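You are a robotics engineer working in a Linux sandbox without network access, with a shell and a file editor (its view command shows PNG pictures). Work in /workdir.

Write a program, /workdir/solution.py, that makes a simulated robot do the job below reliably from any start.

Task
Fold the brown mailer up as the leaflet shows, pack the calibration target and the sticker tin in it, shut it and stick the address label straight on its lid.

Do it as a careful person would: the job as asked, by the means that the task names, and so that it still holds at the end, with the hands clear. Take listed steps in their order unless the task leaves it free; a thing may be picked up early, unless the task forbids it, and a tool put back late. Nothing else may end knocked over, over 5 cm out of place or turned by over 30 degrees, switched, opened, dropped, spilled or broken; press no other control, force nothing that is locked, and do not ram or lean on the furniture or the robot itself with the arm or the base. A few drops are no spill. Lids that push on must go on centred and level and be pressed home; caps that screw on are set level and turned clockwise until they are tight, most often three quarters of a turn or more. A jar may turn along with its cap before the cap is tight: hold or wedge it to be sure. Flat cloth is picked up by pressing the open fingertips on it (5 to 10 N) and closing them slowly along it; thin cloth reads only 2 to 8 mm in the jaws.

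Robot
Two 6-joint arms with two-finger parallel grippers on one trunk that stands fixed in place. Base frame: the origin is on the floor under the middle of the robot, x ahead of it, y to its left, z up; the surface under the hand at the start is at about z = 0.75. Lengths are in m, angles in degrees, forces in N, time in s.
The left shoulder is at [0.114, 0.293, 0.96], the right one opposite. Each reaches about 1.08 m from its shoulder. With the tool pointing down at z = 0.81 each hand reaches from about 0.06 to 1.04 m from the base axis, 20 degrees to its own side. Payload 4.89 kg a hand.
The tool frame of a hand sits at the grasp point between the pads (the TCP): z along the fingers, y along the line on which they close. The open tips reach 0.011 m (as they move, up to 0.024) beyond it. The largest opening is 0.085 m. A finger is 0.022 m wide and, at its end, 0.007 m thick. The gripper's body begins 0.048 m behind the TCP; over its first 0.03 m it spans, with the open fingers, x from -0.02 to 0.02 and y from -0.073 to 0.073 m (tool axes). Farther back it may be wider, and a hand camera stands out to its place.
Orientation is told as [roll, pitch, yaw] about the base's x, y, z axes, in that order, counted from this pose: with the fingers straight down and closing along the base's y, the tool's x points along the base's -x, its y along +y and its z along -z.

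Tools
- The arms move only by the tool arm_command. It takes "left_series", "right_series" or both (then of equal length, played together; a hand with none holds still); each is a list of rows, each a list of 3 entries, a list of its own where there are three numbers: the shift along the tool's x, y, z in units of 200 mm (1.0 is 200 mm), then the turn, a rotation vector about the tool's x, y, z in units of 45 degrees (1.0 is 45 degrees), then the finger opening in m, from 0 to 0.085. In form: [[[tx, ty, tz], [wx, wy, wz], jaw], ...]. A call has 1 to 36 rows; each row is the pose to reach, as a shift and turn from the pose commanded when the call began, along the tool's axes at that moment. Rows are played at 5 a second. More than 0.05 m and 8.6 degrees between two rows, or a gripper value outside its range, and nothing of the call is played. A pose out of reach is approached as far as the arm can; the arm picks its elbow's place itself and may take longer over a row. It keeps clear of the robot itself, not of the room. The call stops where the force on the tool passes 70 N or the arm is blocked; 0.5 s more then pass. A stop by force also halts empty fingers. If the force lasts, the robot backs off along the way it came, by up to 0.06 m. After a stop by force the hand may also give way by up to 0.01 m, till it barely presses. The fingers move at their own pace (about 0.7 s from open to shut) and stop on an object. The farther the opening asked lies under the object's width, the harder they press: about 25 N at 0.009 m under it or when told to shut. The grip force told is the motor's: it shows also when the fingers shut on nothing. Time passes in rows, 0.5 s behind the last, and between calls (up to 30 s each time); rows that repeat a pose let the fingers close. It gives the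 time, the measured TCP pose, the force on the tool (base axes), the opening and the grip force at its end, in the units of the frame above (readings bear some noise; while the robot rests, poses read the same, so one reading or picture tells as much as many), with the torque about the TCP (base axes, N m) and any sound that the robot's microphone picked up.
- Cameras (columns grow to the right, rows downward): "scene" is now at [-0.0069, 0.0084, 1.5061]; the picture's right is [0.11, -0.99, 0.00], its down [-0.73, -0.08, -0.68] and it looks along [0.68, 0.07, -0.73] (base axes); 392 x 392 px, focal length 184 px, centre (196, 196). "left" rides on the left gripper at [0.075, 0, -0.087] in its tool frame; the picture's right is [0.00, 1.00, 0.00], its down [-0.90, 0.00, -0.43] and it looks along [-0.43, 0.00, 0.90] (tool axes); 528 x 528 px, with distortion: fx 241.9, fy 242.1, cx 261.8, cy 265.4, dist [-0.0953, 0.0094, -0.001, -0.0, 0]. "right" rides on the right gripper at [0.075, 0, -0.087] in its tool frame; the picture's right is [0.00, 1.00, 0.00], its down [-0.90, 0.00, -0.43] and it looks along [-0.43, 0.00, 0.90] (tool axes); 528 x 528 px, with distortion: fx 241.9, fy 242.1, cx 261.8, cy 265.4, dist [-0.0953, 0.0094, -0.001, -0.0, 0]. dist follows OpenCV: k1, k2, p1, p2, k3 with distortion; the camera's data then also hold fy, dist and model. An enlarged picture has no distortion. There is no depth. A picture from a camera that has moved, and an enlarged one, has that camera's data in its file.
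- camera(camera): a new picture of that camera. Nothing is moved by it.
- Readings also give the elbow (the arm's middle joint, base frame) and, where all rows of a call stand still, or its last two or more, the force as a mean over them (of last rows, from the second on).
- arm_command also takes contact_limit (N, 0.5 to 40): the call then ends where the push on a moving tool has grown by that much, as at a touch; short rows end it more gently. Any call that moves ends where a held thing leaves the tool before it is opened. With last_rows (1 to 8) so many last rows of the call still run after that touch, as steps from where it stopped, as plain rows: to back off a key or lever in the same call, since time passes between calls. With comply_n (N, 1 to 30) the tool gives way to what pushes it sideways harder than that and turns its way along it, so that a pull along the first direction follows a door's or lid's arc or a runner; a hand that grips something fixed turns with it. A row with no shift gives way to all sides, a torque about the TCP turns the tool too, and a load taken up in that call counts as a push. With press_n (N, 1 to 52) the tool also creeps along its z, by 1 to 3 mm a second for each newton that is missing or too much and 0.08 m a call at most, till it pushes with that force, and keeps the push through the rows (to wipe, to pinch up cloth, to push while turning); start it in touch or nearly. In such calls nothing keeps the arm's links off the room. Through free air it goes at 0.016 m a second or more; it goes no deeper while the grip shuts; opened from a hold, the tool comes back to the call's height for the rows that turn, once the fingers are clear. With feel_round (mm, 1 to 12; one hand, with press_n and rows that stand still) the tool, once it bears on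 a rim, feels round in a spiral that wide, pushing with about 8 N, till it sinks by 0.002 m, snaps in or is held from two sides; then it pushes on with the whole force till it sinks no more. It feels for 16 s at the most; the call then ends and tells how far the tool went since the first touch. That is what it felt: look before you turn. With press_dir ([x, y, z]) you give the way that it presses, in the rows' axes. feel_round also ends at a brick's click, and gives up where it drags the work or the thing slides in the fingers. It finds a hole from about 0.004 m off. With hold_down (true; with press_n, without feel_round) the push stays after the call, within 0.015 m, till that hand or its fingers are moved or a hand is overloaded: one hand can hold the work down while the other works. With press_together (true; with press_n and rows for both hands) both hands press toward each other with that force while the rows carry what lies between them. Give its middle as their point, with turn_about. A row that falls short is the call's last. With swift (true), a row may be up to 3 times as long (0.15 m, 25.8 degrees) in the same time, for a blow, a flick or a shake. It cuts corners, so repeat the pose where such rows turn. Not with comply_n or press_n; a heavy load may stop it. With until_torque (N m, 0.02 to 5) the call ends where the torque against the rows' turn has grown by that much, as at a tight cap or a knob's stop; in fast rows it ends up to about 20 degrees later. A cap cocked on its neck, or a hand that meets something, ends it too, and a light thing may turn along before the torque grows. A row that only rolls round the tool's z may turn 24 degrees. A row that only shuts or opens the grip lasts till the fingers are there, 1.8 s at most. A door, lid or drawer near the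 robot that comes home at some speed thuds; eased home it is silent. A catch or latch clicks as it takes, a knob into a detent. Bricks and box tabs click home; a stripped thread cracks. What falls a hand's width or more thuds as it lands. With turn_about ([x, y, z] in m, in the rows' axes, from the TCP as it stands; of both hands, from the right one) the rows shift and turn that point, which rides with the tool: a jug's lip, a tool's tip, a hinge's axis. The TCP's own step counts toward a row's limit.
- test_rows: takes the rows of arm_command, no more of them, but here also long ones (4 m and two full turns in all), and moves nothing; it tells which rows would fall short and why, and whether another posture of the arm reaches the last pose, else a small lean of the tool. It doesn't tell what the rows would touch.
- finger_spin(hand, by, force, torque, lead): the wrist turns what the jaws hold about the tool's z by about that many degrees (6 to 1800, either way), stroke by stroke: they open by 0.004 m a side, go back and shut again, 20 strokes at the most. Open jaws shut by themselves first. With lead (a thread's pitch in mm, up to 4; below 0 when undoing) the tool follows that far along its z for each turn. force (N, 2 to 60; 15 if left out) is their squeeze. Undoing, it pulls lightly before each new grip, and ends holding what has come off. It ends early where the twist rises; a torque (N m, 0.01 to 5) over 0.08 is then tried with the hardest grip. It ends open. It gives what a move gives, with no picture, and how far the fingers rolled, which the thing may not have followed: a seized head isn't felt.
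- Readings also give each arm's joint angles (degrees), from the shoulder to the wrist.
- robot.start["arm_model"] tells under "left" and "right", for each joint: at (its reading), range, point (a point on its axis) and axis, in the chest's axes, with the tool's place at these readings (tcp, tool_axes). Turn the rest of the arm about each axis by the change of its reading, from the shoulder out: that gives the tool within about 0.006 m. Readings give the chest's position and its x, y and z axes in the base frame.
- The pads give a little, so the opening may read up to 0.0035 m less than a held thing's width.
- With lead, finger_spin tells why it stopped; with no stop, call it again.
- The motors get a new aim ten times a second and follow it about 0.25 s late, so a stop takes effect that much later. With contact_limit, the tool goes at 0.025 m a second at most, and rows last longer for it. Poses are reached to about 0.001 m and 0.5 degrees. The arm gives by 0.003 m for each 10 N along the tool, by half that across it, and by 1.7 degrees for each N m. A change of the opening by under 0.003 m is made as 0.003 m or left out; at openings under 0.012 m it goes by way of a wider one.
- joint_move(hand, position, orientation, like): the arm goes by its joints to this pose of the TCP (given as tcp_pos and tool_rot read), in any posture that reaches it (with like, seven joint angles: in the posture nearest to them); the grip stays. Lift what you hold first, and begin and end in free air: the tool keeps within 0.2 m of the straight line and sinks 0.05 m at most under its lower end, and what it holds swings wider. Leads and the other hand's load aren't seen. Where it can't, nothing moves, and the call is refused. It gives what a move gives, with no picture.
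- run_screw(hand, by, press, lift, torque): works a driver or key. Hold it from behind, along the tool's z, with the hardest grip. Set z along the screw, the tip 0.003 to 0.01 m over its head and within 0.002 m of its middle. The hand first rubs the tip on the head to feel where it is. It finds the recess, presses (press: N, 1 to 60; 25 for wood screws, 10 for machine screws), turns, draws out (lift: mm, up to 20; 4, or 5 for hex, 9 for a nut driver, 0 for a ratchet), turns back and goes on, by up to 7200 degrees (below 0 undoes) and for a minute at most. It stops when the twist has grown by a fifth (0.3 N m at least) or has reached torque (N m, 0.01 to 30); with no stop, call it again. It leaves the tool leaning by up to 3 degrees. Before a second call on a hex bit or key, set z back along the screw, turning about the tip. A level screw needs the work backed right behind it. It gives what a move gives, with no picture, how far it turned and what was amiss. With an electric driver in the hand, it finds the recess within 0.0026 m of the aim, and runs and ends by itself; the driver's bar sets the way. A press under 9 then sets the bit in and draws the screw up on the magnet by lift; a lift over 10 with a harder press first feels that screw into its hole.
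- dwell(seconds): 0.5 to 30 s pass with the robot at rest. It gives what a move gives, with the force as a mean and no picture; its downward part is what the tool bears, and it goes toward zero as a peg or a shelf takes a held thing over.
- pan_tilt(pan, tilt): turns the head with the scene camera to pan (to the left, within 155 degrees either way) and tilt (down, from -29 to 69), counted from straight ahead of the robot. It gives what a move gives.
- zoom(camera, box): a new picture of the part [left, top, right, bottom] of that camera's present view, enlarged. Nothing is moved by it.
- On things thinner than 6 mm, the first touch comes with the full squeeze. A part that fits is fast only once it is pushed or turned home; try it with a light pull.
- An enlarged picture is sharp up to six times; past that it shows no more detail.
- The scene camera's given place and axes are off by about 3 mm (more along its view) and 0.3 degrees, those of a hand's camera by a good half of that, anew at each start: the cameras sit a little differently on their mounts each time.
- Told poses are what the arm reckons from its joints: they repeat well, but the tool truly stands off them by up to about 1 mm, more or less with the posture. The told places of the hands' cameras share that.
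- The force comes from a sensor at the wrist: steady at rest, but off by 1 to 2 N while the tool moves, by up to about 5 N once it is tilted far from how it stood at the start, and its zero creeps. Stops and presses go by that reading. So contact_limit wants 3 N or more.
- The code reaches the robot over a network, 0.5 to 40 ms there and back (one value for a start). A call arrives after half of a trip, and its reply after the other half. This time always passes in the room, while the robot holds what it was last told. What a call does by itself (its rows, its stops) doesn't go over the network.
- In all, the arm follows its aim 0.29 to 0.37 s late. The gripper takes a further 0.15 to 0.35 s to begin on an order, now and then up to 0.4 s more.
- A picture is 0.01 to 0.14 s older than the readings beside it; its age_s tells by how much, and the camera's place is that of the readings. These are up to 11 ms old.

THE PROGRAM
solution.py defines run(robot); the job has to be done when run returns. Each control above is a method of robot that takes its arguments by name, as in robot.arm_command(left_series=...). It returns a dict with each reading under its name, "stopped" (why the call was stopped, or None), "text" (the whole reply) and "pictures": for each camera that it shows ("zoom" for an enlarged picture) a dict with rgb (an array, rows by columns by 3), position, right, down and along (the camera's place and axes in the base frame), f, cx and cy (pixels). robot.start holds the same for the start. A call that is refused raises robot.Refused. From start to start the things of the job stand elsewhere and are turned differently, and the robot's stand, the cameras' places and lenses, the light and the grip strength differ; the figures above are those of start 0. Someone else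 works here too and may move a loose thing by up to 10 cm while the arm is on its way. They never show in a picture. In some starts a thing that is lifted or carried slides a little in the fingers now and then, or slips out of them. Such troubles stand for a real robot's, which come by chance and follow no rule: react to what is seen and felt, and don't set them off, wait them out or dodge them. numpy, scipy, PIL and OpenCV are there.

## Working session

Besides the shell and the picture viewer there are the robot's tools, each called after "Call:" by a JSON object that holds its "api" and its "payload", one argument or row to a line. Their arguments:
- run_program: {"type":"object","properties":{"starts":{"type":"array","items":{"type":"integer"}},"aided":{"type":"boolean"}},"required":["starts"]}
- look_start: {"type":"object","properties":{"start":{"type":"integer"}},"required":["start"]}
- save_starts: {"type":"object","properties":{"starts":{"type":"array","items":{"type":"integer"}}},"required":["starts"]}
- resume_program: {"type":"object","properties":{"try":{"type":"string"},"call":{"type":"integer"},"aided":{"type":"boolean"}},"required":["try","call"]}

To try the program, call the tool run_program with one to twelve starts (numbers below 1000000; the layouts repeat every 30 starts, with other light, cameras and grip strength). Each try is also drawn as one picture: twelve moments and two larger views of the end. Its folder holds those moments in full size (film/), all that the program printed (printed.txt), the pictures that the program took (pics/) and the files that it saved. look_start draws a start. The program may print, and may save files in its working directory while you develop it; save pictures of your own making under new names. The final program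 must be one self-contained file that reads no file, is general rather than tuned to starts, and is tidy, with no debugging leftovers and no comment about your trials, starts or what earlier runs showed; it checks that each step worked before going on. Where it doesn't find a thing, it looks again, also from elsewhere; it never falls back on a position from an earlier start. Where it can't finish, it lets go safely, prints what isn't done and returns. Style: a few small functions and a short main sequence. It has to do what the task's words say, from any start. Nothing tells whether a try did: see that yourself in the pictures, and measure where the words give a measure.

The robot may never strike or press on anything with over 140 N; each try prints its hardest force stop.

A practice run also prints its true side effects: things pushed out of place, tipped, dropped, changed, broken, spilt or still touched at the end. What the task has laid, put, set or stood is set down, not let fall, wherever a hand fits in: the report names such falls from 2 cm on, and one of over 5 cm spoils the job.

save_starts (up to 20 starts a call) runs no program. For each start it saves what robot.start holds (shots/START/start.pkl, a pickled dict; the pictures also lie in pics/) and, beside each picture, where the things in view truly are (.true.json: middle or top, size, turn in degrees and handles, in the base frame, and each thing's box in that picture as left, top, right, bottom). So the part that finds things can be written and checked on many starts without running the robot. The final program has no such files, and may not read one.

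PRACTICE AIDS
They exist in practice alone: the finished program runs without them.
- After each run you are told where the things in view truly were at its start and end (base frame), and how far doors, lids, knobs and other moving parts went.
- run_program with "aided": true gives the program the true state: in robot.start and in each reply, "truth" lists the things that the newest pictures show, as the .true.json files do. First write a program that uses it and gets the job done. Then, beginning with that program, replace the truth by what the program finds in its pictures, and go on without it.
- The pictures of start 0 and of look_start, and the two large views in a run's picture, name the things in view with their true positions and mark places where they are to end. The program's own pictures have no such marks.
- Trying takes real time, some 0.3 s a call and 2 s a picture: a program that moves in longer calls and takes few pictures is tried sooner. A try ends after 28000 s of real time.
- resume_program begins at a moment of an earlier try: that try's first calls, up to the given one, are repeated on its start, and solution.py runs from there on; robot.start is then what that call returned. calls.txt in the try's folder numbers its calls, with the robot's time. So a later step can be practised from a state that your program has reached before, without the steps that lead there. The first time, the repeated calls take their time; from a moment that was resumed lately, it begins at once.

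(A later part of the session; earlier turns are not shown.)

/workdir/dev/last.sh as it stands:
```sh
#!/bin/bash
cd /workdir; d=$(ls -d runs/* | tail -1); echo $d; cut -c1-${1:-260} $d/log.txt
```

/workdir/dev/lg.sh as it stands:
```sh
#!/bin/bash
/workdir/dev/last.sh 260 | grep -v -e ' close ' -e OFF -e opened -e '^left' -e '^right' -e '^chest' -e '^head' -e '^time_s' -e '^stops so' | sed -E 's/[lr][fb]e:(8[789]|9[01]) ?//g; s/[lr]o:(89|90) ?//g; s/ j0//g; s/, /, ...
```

```bash
cd /workdir; dev/lg.sh
```

```text
runs/029_start4
#6 190s wall taken L[-50,-51,25] F[0,3,0] j3 R[50,-52,25] F[1,-2,0] j3 f:90 ri:91 rt:88 lbe:82 b:88 [([-2,1,2],0.0,0)]
#7 192s wall left L[-71,-56,99] F[1,0,-1] j45 R[50,-52,25] F[0,-1,0] j3 ri:91 rt:88 f:90 b:88 lbe:82 [([-1,1,2],0.0,0)]
#9 198s under L[-204,-46,-21] F[1,2,-2] R[50,-52,25] F[1,0,1] j3 ri:91 rt:88 f:90 lo:2 b:88 [([-1,1,2],0.0,0)]
#10 200s raised L[-187,-39,45] F[1,1,-2] R[50,-51,25] F[1,0,1] j3 li:8 ri:91 rt:88 f:90 lt:9 lo:25 b:88 [([-1,2,2],-1.0,0)]
#11 202s up L[-100,-5,96] F[2,2,-2] R[50,-52,25] F[1,0,1] j3 li:4 lt:5 ri:91 rt:88 f:90 lo:83 [([-1,2,2],-1.0,0)]
#12 205s over L[-66,-5,65] F[-3,1,4] R[51,-52,25] F[3,-1,0] j3 li:10 lt:76 ri:91 rt:88 f:90 [([-1,2,1],-1.0,0)]
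  [13] stopped in row 8 (left hand): the held thing left the tool; the commanded pose is now the measured one
#15 210s roll L[-75,-5,16] F[0,1,3] j32 li:54 lt:98 ri:91 rt:88 f:90 b:89 [([-1,2,2],0.0,0)]
  [16] stopped in row 2 (left hand): the held thing left the tool; the commanded pose is now the measured one
#21 220s pinch L[-85,-5,23] F[-3,1,-2] j10 li:108 lt:72 ri:91 rt:88 f:90 [([-1,2,3],-1.0,0)]
#22 221s seat L[-85,-5,21] F[-3,-1,5] j10 li:108 lt:72 ri:91 rt:88 f:90 [([-1,2,2],-1.0,0)]
#23 223s open L[-85,-5,19] F[-1,1,1] j30 li:103 lt:76 ri:91 rt:88 f:90 [([-1,1,2],0.0,0)]
  [24] heard: click
#25 226s top L[-84,0,62] F[1,1,1] lt:88 li:91 ri:91 rt:88 f:90 [([-1,1,2],0.0,0)]
#26 227s side done L[-84,-1,100] F[-1,1,0] ri:91 rt:88 f:90 lt:88 li:91 [([-1,1,2],0.0,0)]
#28 231s slid L[-200,-118,160] F[-1,2,1] j60 R[51,-51,25] F[-1,0,0] j3 ri:91 rt:88 f:90 b:89 li:91 lt:88 [([-1,1,2],0.0,0)]
#29 233s wall left L[-200,-119,160] F[-1,1,0] j60 R[71,-56,100] F[0,0,0] j45 rt:88 ri:91 f:90 b:89 lt:88 li:91 [([-1,1,1],0.0,0)]
#31 236s free L[-200,-119,160] F[-1,2,0] j60 R[201,-31,170] F[0,0,0] rt:88 lt:88 ri:91 [([-1,1,1],0.0,0)]
#34 242s gripped L[0,1,14] F[-1,1,0] j52 rt:88 ri:91 f:90 [([186,299,1],68.0,0)]
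#35 246s above L[-31,4,26] F[-2,1,1] j52 li:91 lt:88 f:90 b:89 ri:91 rt:88 [([0,0,1],0.0,0)]
#36 248s down L[-31,4,15] F[-2,1,2] j52 li:91 f:90 b:89 lt:88 ri:91 rt:88 [([0,0,1],0.0,0)]
calibration target [-31.   3.  11.] 90.0 0
#38 251s packed L[-150,-26,130] F[-1,1,1] j58 lt:88 li:91 rt:88 f:90 [([0,0,1],0.0,0)]
#41 256s gripped L[0,0,14] F[0,1,0] j46 rt:88 ri:91 f:90 b:89 [([205,343,1],80.0,0)]
#42 261s above L[39,3,25] F[0,2,0] j46 ri:91 rt:88 f:90 b:89 li:91 lt:88 [([0,0,1],0.0,0)]
#43 263s down L[39,4,14] F[0,2,0] j46 ri:91 rt:88 f:90 b:89 li:91 lt:88 [([0,0,1],0.0,0)]
sticker tin [38.  3. 11.] 90.0 0
#45 267s packed L[-150,-25,130] F[-1,1,0] j52 lt:88 li:91 rt:88 f:90 [([0,0,1],0.0,0)]
#49 272s lid held L[-45,51,145] F[2,2,-2] j3 R[171,84,125] F[-1,1,2] lt:88 li:91 b:89 rt:88 [([1,0,2],0.0,0)]
#51 281s wing bent L[-45,51,145] F[1,2,-2] j3 R[46,34,118] F[1,-2,1] rlw:170 rt:88 ri:91 lt:88 b:90 f:90 [([0,-1,2],0.0,0)]
#52 283s wing free L[-45,51,145] F[2,2,-2] j3 R[151,-10,170] F[0,0,0] lt:88 rlw:98 li:91 b:90 rt:88 [([1,-1,2],0.0,0)]
#53 285s wing done L[-83,51,227] F[2,1,-2] j45 R[150,-10,170] F[0,1,0] rlw:98 rt:88 ri:91 lt:88 li:91 [([1,-1,1],0.0,0)]
#55 291s lid held L[-170,85,124] F[2,3,-2] R[46,52,144] F[0,0,1] j3 rlw:98 rt:88 b:90 ri:91 lt:88 [([1,0,1],0.0,0)]
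#57 300s wing bent L[-46,33,118] F[-2,1,0] R[46,52,144] F[1,1,1] j3 llw:164 rlw:98 lt:88 li:91 rt:88 b:90 [([1,1,2],-1.0,0)]
#58 302s wing free L[-150,-10,170] F[1,3,-1] R[46,52,144] F[0,1,1] j3 rlw:98 rt:88 llw:94 b:90 ri:91 lt:88 [([1,1,2],0.0,0)]
#59 304s wing done L[-150,-10,170] F[1,2,-1] R[84,52,226] F[0,0,0] j45 llw:94 rlw:98 lt:88 li:91 rt:88 ri:91 [([1,1,1],0.0,0)]
#62 308s tuck held L[-140,114,149] F[3,0,-2] R[16,53,181] F[0,0,1] j3 rlw:98 llw:94 rt:88 b:90 lt:88 ri:91 [([1,1,1],0.0,0)]
  [52] the right forearm leant on something,up to 85 N | hardest press of base,trunk or arm so far: 46 N | stopped in row 14 (right hand): the arm was blocked (forearm on something outside); the commanded pose is now the measured one
the right forearm leant on something,up to 85 N
hardest press of base,trunk or arm so far: 46 N
stopped in row 14 (right hand): the arm was blocked (forearm on something outside); the commanded pose is now the measured one
```

```bash
cd /workdir; ls; ls dev; cat dev/xlib.py; cat dev/lib2.py
```

```text
dev
pics
runs
shots
solution.py
start0
chk.py
common.py
e1.py
e2.py
e3.py
e4.py
e5.py
e6.py
e7.py
e8.py
fake.py
geo.py
last.sh
lg.sh
lib2.py
m1.py
m2.py
mk.sh
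mont.py
off.py
s1.py
s2.py
xlib.py
import numpy as np, cv2, time, pickle
from scipy.spatial.transform import Rotation as Rot
from PIL import Image
np.set_printoptions(precision=4, suppress=True, linewidth=200)
R0 = np.diag([-1., 1., -1.])
def rv(v): return Rot.from_rotvec(np.radians(np.array(v, float))).as_matrix()
def unit(v):
    v = np.array(v, float); return v/np.linalg.norm(v)
def rot_of(rpy): return Rot.from_euler('xyz', rpy, degrees=True).as_matrix() @ R0
def rpy_of(R): return Rot.from_matrix(R @ R0).as_euler('xyz', degrees=True)
def axes(z, x):
    z = unit(z); x = unit(np.array(x, float) - z*np.dot(x, z)); return np.column_stack([x, np.cross(z, x), z])
def log(*a):
    with open('log.txt','a') as f: print(*a, file=f)
class Bot:
    def __init__(s, robot):
        s.r = robot; s.last = robot.start; s.cmd = {}; s.jaw = {}; s.n = 0; s.truth = {}
        s.note(robot.start)
        for h in ('left', 'right'):
            s.sync(h); s.jaw[h] = float(np.clip(s.last[h+'_width'], 0, 0.085))
    def note(s, r):
        s.calls = getattr(s,'calls',-1)+1
        s.last = {**s.last, **r}
        for t in (r.get('truth') or {}) if isinstance(r.get('truth'), list) else (r.get('truth') or {}).get('things', []):
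            s.truth[t['name']] = t
        return r
    def pose(s, h): return np.array(s.last[h+'_tcp_pos']), rot_of(s.last[h+'_tool_rot'])
    def force(s, h): return np.array(s.last[h+'_wrist_force'])
    def sync(s, h): s.cmd[h] = s.pose(h)
    def call(s, paths, **kw):
        args = {}
        for h, path in paths.items():
            p0, Rc = s.cmd[h]
            args[h+'_series'] = [[(Rc.T@(p-p0)/.2).tolist(), (Rot.from_matrix(Rc.T@R).as_rotvec()/(np.pi/4)).tolist(), float(j)] for p, R, j in path]
        if 'press_dir' in kw: kw = dict(kw, press_dir=(Rc.T@kw['press_dir']).tolist())
        r = s.note(s.r.arm_command(**args, **kw)); s.n += 1
        extra = [l for l in r['text'].split('\n') if not l.startswith(('stops so far','time_s','left_','right_','chest','head pan','left joints allow','right joints allow'))]
        for h, path in paths.items():
            s.cmd[h] = path[-1][:2]; s.jaw[h] = path[-1][2]
            p, R = s.pose(h); F = s.force(h)
            if r['stopped'] or 'out of reach' in r['text']: s.sync(h)
            elif 'press_n' in kw: s.cmd[h] = (p-R@(np.array([.15,.15,.3])*(R.T@F))/1000, s.cmd[h][1])
            elif np.linalg.norm(p-s.cmd[h][0]) > .0015+.0004*np.linalg.norm(F) or Rot.from_matrix(R.T@s.cmd[h][1]).magnitude() > .03:
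                log('  OFF', h, p-s.cmd[h][0], np.degrees(Rot.from_matrix(R.T@s.cmd[h][1]).magnitude())); s.sync(h)
        extra = [e for e in extra if 'changed by as much as was asked' not in e]
        if extra: log('  [%d]'%s.n, ' | '.join(extra)[:400])
        return r
    def dense(s, h, way, step, turn):
        p0, Ra = s.cmd[h]; j0 = s.jaw[h]; out = []
        for w in way:
            p, R, j = (list(w)+[None])[:3]
            p = p0 if p is None else np.array(p, float); R = Ra if R is None else R; j = j0 if j is None else j
            d = Rot.from_matrix(Ra.T@R).as_rotvec()
            n = max(1, int(np.ceil(max(np.linalg.norm(p-p0)/step, np.degrees(np.linalg.norm(d))/turn)-1e-6)))
            out += [(p0+(p-p0)*k/n, Ra@Rot.from_rotvec(d*k/n).as_matrix(), j) for k in range(1, n+1)]
            p0, Ra, j0 = p, R, j
        return out
    def go(s, step=.04, turn=8., left=None, right=None, **kw):
        paths = {h: s.dense(h, w, step, turn) for h, w in (('left', left), ('right', right)) if w}
        n = max(map(len, paths.values()))
        paths = {h: p+[p[-1]]*(n-len(p)) for h, p in paths.items()}
        for i in range(0, n, 36):
            r = s.call({h: p[i:i+36] for h, p in paths.items()}, **kw)
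            if r['stopped'] and 'held thing' in r['stopped']:
                k = i+int(r['text'].split('stopped in row ')[1].split()[0])-1
                return s.go(step=step, turn=turn, **{h: p[k:] for h, p in paths.items()}, **kw)
            if r['stopped'] or 'out of reach' in r['text']: break
        return r
    def mv(s, h, way, **kw): return s.go(**{h: way}, **kw)
    def pic(s, cam, name=None, box=None):
        r = s.note(s.r.zoom(camera=cam, box=box) if box else s.r.camera(camera=cam))
        p = r['pictures']['zoom' if box else cam]
        if name: Image.fromarray(p['rgb']).save(name+'.png')
        return p
    def show(s, h, tag=''):
        p, R = s.pose(h)
        log(tag, h, 'p', p, 'rpy', np.round(rpy_of(R), 1), 'F', s.force(h), 'w', s.last[h+'_width'], 'g', s.last[h+'_grip_force'], 't', s.last['time_s'])
    def angles(s, tag='', cam=None):
        if cam: s.pic(cam)
        T = s.last.get('truth'); T = T if isinstance(T, list) else T['things']
        o = {t['name'].replace('brown mailer ',''): t['now'] for t in T if 'now' in t and abs(t['now']) > .5}
        m = [(t['centre'], t['yaw'], t['tilt']) for t in T if t['name'] == 'brown mailer']
        log(tag, o, m)
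def project(pic, P):
    d = np.asarray(P, float)-pic['position']; z = d@pic['along']; x = d@pic['right']/z; y = d@pic['down']/z
    if 'dist' in pic:
        k1, k2, p1, p2, k3 = pic['dist']; r2 = x*x+y*y; k = 1+r2*(k1+r2*(k2+r2*k3))
        x, y = x*k+2*p1*x*y+p2*(r2+2*x*x), y*k+p1*(r2+2*y*y)+2*p2*x*y
    return np.stack([pic['cx']+pic['f']*x, pic['cy']+pic.get('fy', pic['f'])*y], -1)
def reach(j): return .024-.0575+np.sqrt(.0575**2-(j/2-.0055)**2)
U_,V_,W_=np.eye(3)
def sin(a): return np.sin(np.radians(a))
def cos(a): return np.cos(np.radians(a))
def lean(du=0,dv=0,cam=-V_): return axes(-np.array([np.tan(np.radians(du)),np.tan(np.radians(dv)),1]),cam)
TIP=np.array([(x,y,z) for a,b,z in ((11,7,0),(7,12.5,-6)) for x in (-a,a) for y in (-b,b)],float)
def against(point,push,R):
    c=TIP@R.T; d=c@push; w=np.exp((d-d.max())/1.5); lead=w@c/w.sum()
    return np.array(point,float)-lead+push*(lead@push-d.max())
class Frame:
    def __init__(s,c,yaw): s.c=np.array([c[0],c[1],.75]); s.yaw=yaw; s.R=rv([0,0,yaw])
    def P(s,p): return s.c+s.R@np.array(p,float)/1000
    def at(s,p,R,j=0.): R=s.R@R; return (s.P(p)-R[:,2]*reach(j/1000),R,j/1000)
    def loc(s,p): return s.R.T@(np.array(p)-s.c)*1000
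SIDE={'left':-1,'right':1}; OTHER={'left':'right','right':'left'}
class Dev(Bot):
    def call(s,paths,**kw):
        r=Bot.call(s,paths,**kw)
        if 'out of reach' in r['text'] or (r['stopped'] and 'contact_limit' not in kw and 'held thing' not in r['stopped']): log(r['text']); raise SystemExit('stop')
        return r
    def wait(s,t): s.note(s.r.dwell(seconds=t))
    def tipat(s,h): p,R=s.pose(h); return p+R[:,2]*reach(s.last[h+'_width'])
    def things(s):
        T=s.last.get('truth'); return T if isinstance(T,list) else T['things']
    def box(s): m=s.truth['brown mailer']; return Frame(m['centre'],m['yaw'])
    def st(s,f,tag,hs=('left','right')):
        T=s.things()
        o=' '.join(''.join(w[0] if w not in('wall',) else '' for w in t['name'].split()[2:])+':%.0f'%t['now'] for t in T if 'now' in t and abs(t['now'])>1.5)
        m=[(np.round(f.loc(t['centre'])).astype(int).tolist(),round(t['yaw']-f.yaw,1),t['tilt']) for t in T if t['name']=='brown mailer']
        log(f"#{s.calls} {s.last['time_s']:.0f}s",tag,*[f"{h[0].upper()}{np.round(f.loc(s.tipat(h))).astype(int).tolist()} F{np.round(f.R.T@s.force(h)).astype(int).tolist()} j{s.last[h+'_width']*1000:.0f}" for h in hs],o,m)
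    def snap(s,f,name,r=55):
        pic=s.r.start['pictures']['scene'] if 'scene' in s.r.start.get('pictures',{}) else s.pic('scene')
        s.r.start.setdefault('pictures',{})['scene']=pic
        x,y=project(pic,f.P([0,20,60])); s.pic('scene',name,[int(x-r),int(y-r),int(x+r),int(y+r)])
    def rise(s,h,z):
        p,R=s.cmd[h]; return (np.array([p[0],p[1],max(p[2],z)]),R)
    def hold(s,f,h,u,v,R,j=0.,force=25):
        low=(TIP@R.T)[:,2].min(); w=3-low
        s.mv(h,[f.at((u,v,w+30),R,j),f.at((u,v,w+3),R,j)])
        s.mv(h,[f.at((u,v,w-8),R,j)],step=.004,contact_limit=6)
        z=(f.R@R)[:,2]; p=s.cmd[h][0]-.0002*force*z[2]*np.array([z[0],z[1],0])
        s.mv(h,[(p,None)]*5,press_n=force,hold_down=True,press_dir=-W_)
```

```bash
cd /workdir; cat dev/s1.py; cat dev/s2.py; cat dev/m1.py; cat dev/m2.py
```

```text
def cage(b,f,goal,d=1):
    R=lean(); spot=lambda h,g,w:(SIDE[h]*(138.5+g),SIDE[h]*d*(63.7+g),w)
    both=lambda fn:{h:fn(h) for h in SIDE}
    b.go(**both(lambda h:[f.at(spot(h,8,120),R),f.at(spot(h,8,6),R)]))
    b.go(**both(lambda h:[f.at(spot(h,8,-2),R),f.at(spot(h,1,-2),R)]),step=.004); b.st(f,'caged')
    n=int(max(np.linalg.norm(goal.c-f.c)/.012,abs(goal.yaw-f.yaw)/3))+1
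    fs=[Frame(f.c+(goal.c-f.c)*k/n,f.yaw+(goal.yaw-f.yaw)*k/n) for k in range(1,n+1)]
    b.go(**both(lambda h:[g.at(spot(h,1,-2),R) for g in fs+fs[-1:]*2])); b.st(goal,'moved')
    b.go(**both(lambda h:[goal.at(spot(h,5,3),R),goal.at(spot(h,6,150),R)]))
def wall_point(hinge,out,th,r):
    d=out*cos(th)+W_*sin(th); n=-out*sin(th)+W_*cos(th)
    return np.array(hinge,float)+d*r-1.5*n,n
def push(f,R,hinge,out,th,r): return f.at(against(*wall_point(hinge,out,th,r),R),R)
def front_wall(b,f):
    Rw=lean(20,-35); at=lambda th,r=43:push(f,Rw,(25,-51.5,1.5),-V_,th,r)
    Rh=lean(0,25)
    b.go(left=[f.at((15,28,90),Rh)],right=[f.at((25,-135,60),Rw),f.at((25,-122,-20),Rw)])
    b.hold(f,'left',15,28,Rh,0,25); b.st(f,'hold')
    p,R,_=at(132,54)
    b.mv('right',[at(t,43+11*np.clip(t/130,0,1)) for t in range(-24,133,6)]+[(p-W_*d/1000,R) for d in (5,10,14,17,19)]); b.wait(8); b.st(f,'bent')
    b.mv('right',[at(t) for t in (135,120,100,80,65)]+[f.at((45,-85,90),Rw)]); b.st(f,'front done')
def wall_grip(f,beta,phi,r=32,j=0,ln=20):
    crease=np.array([45,51.5-103*cos(beta),1.5+103*sin(beta)]); a=beta+phi
    d=-V_*cos(a)+W_*sin(a)
    return f.at(crease+d*r,axes(-d*cos(ln)-U_*sin(ln),U_),j)
HOLD_BACK=lean(-25,25,cam=-U_)
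def back_crease(b,f):
    Rh=HOLD_BACK
    b.go(left=[f.at((15,35,40),lean(0,25)),f.at((-45,96,60),Rh)],right=[wall_grip(f,0,80,85,40)])
    b.mv('right',[wall_grip(f,0,80,32,40),wall_grip(f,0,80),wall_grip(f,0,80)],step=.02); b.st(f,'pinch')
    b.hold(f,'left',-45,96,Rh,0,15); b.st(f,'hold')
    arc=lambda bs:[wall_grip(f,be,80-40*min(1,be/60)) for be in bs]
    b.mv('right',arc([*range(5,86,5)]+[85]*6)); b.st(f,'flip')
    b.mv('right',arc(range(80,44,-5)))
    b.mv('left',[f.at((-60,110,40),Rh),f.at((-190,190,100),lean(-45,0,cam=-U_))]); b.st(f,'let go')
    b.mv('right',arc(range(40,-1,-5))); b.st(f,'down')
    b.mv('right',[wall_grip(f,0,80,32,40),wall_grip(f,0,80,85,40)]); b.st(f,'crease done')
def back_push(f,th,r):
    k=np.clip((th-50)/70,0,1); return push(f,lean(-45+20*k,20*k,cam=-U_),(-55+35*k,51.5,1.5),V_,th,r)
HOLD_FLAP=lean(25,0,cam=U_)
def back_wall(b,f):
    at=lambda th,r:back_push(f,th,r); R=lean(-45,0,cam=-U_)
    b.go(left=[f.at((-150,222,60),R),at(17,180)],right=[f.at((150,-20,100),HOLD_FLAP)])
    b.hold(f,'right',160,5,HOLD_FLAP,0,25); b.st(f,'hold')
    b.mv('left',[at(t,180) for t in range(24,123,6)]); b.st(f,'up')
    b.mv('left',[at(125,150),at(127,110),at(128,75),at(131,50)],step=.02); b.st(f,'in')
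    b.mv('left',[at(t,33/cos(180-t)) for t in (136,141,146,151,156,160)]); b.wait(8); b.st(f,'bent')
    b.mv('left',[at(138,46),at(126,60),at(122,120),at(115,180)]+[at(t,180) for t in range(105,70,-8)]+[f.at((-190,150,160),lean(-45,0,cam=-U_))]); b.st(f,'back done')
def ear_pose(f,s,e,al,w=19,rho=34):
    """s side, e=-1 front, +1 back"""
    k=np.clip((al-40)/70,0,1); R=lean(s*(48 if e>0 else 25)*(1-k),-25 if e>0 else 0)
    d=s*U_*cos(al)-e*V_*sin(al); n=-s*U_*sin(al)-e*V_*cos(al)
    p=against(np.array([85*s,55*e,w])+d*(rho+4*(1-k))-1.5*n,n,R); p[2]=w
    return f.at(p,R)
def ears(b,f,h):
    s=SIDE[h]
    for e in (1,-1):
        at=lambda al,w=19:ear_pose(f,s,e,al,w)
        if e>0: b.mv(h,[f.at((s*190,85,90),lean(s*48,-25)),f.at((s*160,88,25),lean(s*48,-25)),at(-22)])
        else: b.mv(h,[at(-25,85),at(-25)])
        b.mv(h,[at(a) for a in [*range(-10,151,10)]+[160]*7]); b.st(f,'ear',[h])
        b.mv(h,[at(140),at(120),at(120,85)]); b.st(f,'ear done',[h])
def nudge(b,f,h):
    s=SIDE[h]; R=lean(s*45,20,cam=s*U_)
    b.mv(h,[f.at((s*185,30,130),lean(s*30,0)),f.at((s*165,125,125),R),f.at((s*105,125,120),R),f.at((s*105,80,120),R)])
    b.mv(h,[f.at((s*105,52,120),R)]*3,step=.01); b.st(f,'nudged')
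    b.mv(h,[f.at((s*105,75,120),R),f.at((s*175,85,125),R),f.at((s*185,20,120),lean(s*30,-20))]); b.st(f,'nudge done')
def wall_pinch(f,h,w,j,v=-51.5):
    s=SIDE[h]; return f.at((s*(50+.27*(w-25)),v,w),lean(s*15,0,cam=s*U_),j)
def take_wall(b,f,h):
    b.mv(h,[wall_pinch(f,h,95,50,-58)]); b.mv(h,[wall_pinch(f,h,25,50,-58),wall_pinch(f,h,25,50,-52)]+[wall_pinch(f,h,25,0)]*3,step=.025); b.st(f,'wall taken')
def leave_wall(b,f,h):
    b.mv(h,[wall_pinch(f,h,25,45)]*2+[wall_pinch(f,h,25,45,-56),wall_pinch(f,h,100,45,-56)]); b.st(f,'wall left')
def side_raise(f,s,th,r=104,out=0):
    R=lean(s*42,-8); p=np.array([s*(88.3+r*cos(th)+12*sin(th)),-45+40*np.clip((th-20)/60,0,1)-out,1.5+r*sin(th)-12*cos(th)])
    return f.at(p,R)
def side_over(f,s,x,w,du,dv=-8,v=-5):
    R=lean(s*du,dv); p=against((s*x,v,w),-s*U_*.8-W_*.6,R); p[1]=v; return f.at(p,R)
def side_jaws(f,s,inner,outer,w,j=None): return f.at((s*(inner+outer)/2,-5,w),lean(0,-8),outer-inner if j is None else j)
def side(b,f,h):
    s=SIDE[h]; R=lean(s*42,-8)
    b.mv(h,[f.at((s*205,-45,110),R),f.at((s*230,-50,20),R)]); b.mv(h,[f.at((s*230,-47,-20),R),f.at((s*203,-45,-20),R)],step=.02); b.st(f,'under')
    b.mv(h,[side_raise(f,s,t,113-9*np.clip(t/50,0,1)) for t in range(0,31,5)]); b.st(f,'raised')
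    b.mv(h,[side_raise(f,s,t,113-18*np.clip(t/75,0,1)) for t in range(36,91,6)]); b.st(f,'up')
    b.mv(h,[side_over(f,s,x,w,d) for x,w,d in ((84,92,30),(74,89,18),(65,82,8),(58,73,0),(55,66,0))],step=.008); b.st(f,'over')
    lock(b,f,h)
def lock(b,f,h):
    s=SIDE[h]
    b.mv(h,[side_jaws(f,s,56,56+j,66) for j in (10,20,30,42,42)]); b.st(f,'opened',[h])
    b.mv(h,[side_jaws(f,s,i,o,w) for i,o,w in ((56,98,54),(56,95,43),(57,93,33),(58,92,24),(59,91,16))],step=.005); b.st(f,'roll',[h])
    for i,w in ((63,17),(68,19),(73,21),(77,23)):
        b.mv(h,[side_jaws(f,s,i,90.5,w)]*2); b.st(f,'close',[h])
    b.mv(h,[side_jaws(f,s,80,89.8,23,0)]*2); b.st(f,'pinch',[h])
    b.mv(h,[side_jaws(f,s,80,89.8,19,0)],step=.001); b.st(f,'seat',[h])
    b.mv(h,[side_jaws(f,s,70,100,19)]*2); b.st(f,'open',[h])
    R=lean(0,-8); b.mv(h,[side_jaws(f,s,70,100,75),f.at((s*84,0,75),R),f.at((s*84,0,67),R)]); b.mv(h,[f.at((s*84,0,55),R)],step=.003,contact_limit=10); b.st(f,'top',[h])
    b.mv(h,[f.at((s*84,0,100),R)]); b.st(f,'side done',[h])
ITEMS={'calibration target':(52,16,-31),'sticker tin':(46,17,38)}
def item_frame(c,yaw): return Frame(c,(yaw+90)%180-180)
GRIP=lean(0,-12)
def put_pose(f,u,w,width,j):
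    p,R,_=f.at((u,4,w),rv([0,-14*np.sign(u),0])@GRIP,width); return p,R,j/1000
def pack(b,f,name):
    width,height,u=ITEMS[name]; b.pic('scene'); t=b.truth[name]; g=item_frame(t['centre'],t['yaw'])
    at=lambda w,j:g.at((0,0,w),GRIP,width)[:2]+(j/1000,)
    b.mv('left',[at(130,width+18),at(50,width+18)]); b.mv('left',[at(14,width+18)]+[at(14,width-6)]*3,step=.02); b.st(g,'gripped',['left'])
    b.mv('left',[at(120,width-6),f.at((-150,-25,130),GRIP,width-6),put_pose(f,u,110,width,width-6),put_pose(f,u,25,width,width-6)]); b.st(f,'above',['left'])
    b.mv('left',[put_pose(f,u,8,width,width-6)],step=.003,contact_limit=3); b.st(f,'down',['left'])
    p,R=b.cmd['left']; j=(width+6)/1000
    b.mv('left',[(p,R,j)]*3+[(p+W_*.02,R,j),put_pose(f,u,115,width,width+6),f.at((-150,-25,130),GRIP,width+6)]); b.pic('scene')
    t=b.truth[name]; log(name,np.round(f.loc(t['centre'])),t['yaw']-f.yaw,t['tilt']); b.st(f,'packed',['left'])
def top_pinch(f,h,d,j):
    s=SIDE[h]; return f.at((s*(45+d*sin(25)),51.5,145+d*cos(25)),lean(s*25,0,cam=s*U_),j)
def wing_pose(f,s,al,w=118,rho=36):
    k=np.clip((al-40)/70,0,1); R=lean(s*(48-36*k),-25)
    d=s*U_*cos(al)-V_*sin(al); n=-s*U_*sin(al)-V_*cos(al)
    p=against(np.array([76.8*s,51.5,w])+d*(rho+4*(1-k))-1.5*n,n,R); p[2]=w
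    return f.at(p,R)
def wing(b,f,h):
    s=SIDE[h]; o=OTHER[h]; R=lean(s*48,-25)
    b.go(**{o:[top_pinch(f,o,90,50)],h:[f.at((s*175,0,150),R),f.at((s*170,85,125),R)]})
    b.mv(o,[top_pinch(f,o,0,50)]+[top_pinch(f,o,0,0)]*3,step=.025); b.st(f,'lid held')
    b.mv(h,[wing_pose(f,s,a) for a in [*range(-25,160,10),163,170]]); b.wait(3); b.st(f,'wing bent')
    b.mv(h,[wing_pose(f,s,a) for a in (150,130,110,90,70)]+[f.at((s*150,-10,170),lean(s*30,-15))]); b.st(f,'wing free')
    b.mv(o,[top_pinch(f,o,0,45)]*2+[top_pinch(f,o,90,45)]); b.st(f,'wing done')
def tuck_axes(be,ta):
    ridge=np.array([0,51.5-99.8*sin(be),59.5+99.8*cos(be)]); a=be+ta
    return ridge,-V_*sin(a)+W_*cos(a),-V_*cos(a)-W_*sin(a)
def tuck_grip(f,s,be,ta,j=0,back=0):
    ridge,d,_=tuck_axes(be,ta); z=-(d*cos(30)+s*U_*sin(30))
    return f.at(ridge+s*15*U_+d*22-z*back,axes(z,s*U_),j)
def lid_push(f,s,be,r=45): return push(f,lean(s*25,20),(s*25,51.5,59.5),V_,90+be,r)
def tuck_push(f,s,be,ta,r=28):
    ridge,d,n=tuck_axes(be,ta); R=lean(s*25,-45); return f.at(against(ridge+s*25*U_+d*r-1.5*n,n,R),R)
def crease_tuck(b,f,h):
    s=SIDE[h]; o=OTHER[h]; at=lambda *a:tuck_grip(f,s,*a)
    b.go(**{h:[at(0,0,50,70)],o:[f.at((-s*170,40,170),lean(-s*30,10)),f.at((-s*140,115,150),lean(-s*25,20))]})
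    b.mv(h,[at(0,0,50)]+[at(0,0)]*3,step=.025); b.st(f,'tuck held')
    b.mv(h,[at(0,t) for t in range(7,101,7)]); b.wait(2); b.st(f,'tuck bent')
    b.mv(h,[at(be,98-1.3*be) for be in range(4,25,4)]); b.st(f,'lid 24')
    b.mv(h,[at(be,92-be) for be in range(28,53,4)]); b.st(f,'lid 52')
    b.mv(o,[lid_push(f,-s,be) for be in (0,15,30,42,48,50)]); b.st(f,'lid backed')
    b.mv(h,[at(50,44,25)]*2+[at(50,44,25,45)]); b.st(f,'tuck free')
def shut(b,f,h):
    s=SIDE[h]; o=OTHER[h]; ridge,d,n=tuck_axes(50,44); tk=lambda *a:tuck_push(f,s,*a); ld=lambda *a:lid_push(f,-s,*a)
    b.mv(h,[f.at(ridge+s*45*U_+d*70-n*30,lean(s*35,-60)),tk(50,20)]); b.st(f,'over tuck')
    b.mv(h,[tk(50,t) for t in (35,50,60,70,80,90,100,107,113,116)]); b.st(f,'tuck in'); b.snap(f,'t1')
    bs=(53,56,59,62,65,68)
    b.go(**{h:[tk(be,116-(be-50)*.4,28-(be-50)*.3) for be in bs],o:[ld(be) for be in bs]}); b.st(f,'entered'); b.snap(f,'t2')
    p,R=b.cmd[h]; b.mv(h,[(p+f.R@[0,-.03,.01],R),f.at((s*140,-90,150),lean(s*25,-20))]); b.st(f,'off')
    b.mv(o,[ld(be,45+(be-68)*1.7) for be in (71,74,77,80,83,86,88,90,91.5)]); b.wait(6); b.st(f,'pressed')
    b.mv(o,[ld(80,85),f.at((-s*140,0,160),lean(-s*25,10))],step=.02); b.st(f,'shut'); b.wait(8); b.snap(f,'t3'); b.st(f,'later')
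def run(robot):
    b=Dev(robot); f=b.box(); goal=Frame((.516,.09),-90)
    cage(b,f,goal); b.pic('scene'); f=b.box(); b.st(goal,'free')
    front_wall(b,f); back_crease(b,f); b.pic('scene'); f=b.box(); back_wall(b,f); b.pic('scene'); b.st(f,'walls'); f=b.box()
    b.mv('right',[f.at((160,5,40),HOLD_FLAP),f.at((150,-50,100),HOLD_FLAP)]); take_wall(b,f,'right')
    ears(b,f,'left'); b.mv('left',[f.at((-130,-60,110),lean(-15,0,cam=-U_))])
    leave_wall(b,f,'right'); b.mv('right',[f.at((190,20,110),lean(30,0))]); b.pic('scene'); f=b.box(); take_wall(b,f,'left')
    ears(b,f,'right'); b.pic('scene'); b.st(f,'ears done'); f=b.box()
    nudge(b,f,'right'); side(b,f,'right')
def run(robot):
    b=Dev(robot); b.pic('scene'); f=Frame((.5215,.0885),-90); b.jaw={'left':0,'right':.03}
    R=lean(0,-8)
    b.mv('right',[f.at((84,0,100),R),f.at((84,0,68),R)]); b.mv('right',[f.at((84,0,55),R)],step=.003,contact_limit=10)
    b.mv('right',[f.at((84,0,100),R)])
    take_wall(b,f,'right'); leave_wall(b,f,'left'); side(b,f,'left')
    g=Frame((.64,.0885),-90); b.mv('left',[f.at((-200,0,160),GRIP,60)]); b.mv('right',[wall_pinch(g,'right',25,0)],step=.015); b.st(g,'slid'); leave_wall(b,g,'right')
    b.mv('right',[g.at((200,-30,170),lean(20,0))]); b.pic('scene'); b.st(g,'free'); f=b.box()
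    for n in ITEMS: pack(b,f,n)
    b.snap(f,'packed'); f=b.box()
    wing(b,f,'right'); wing(b,f,'left'); b.snap(f,'t0')
    crease_tuck(b,f,'right'); shut(b,f,'right')
```

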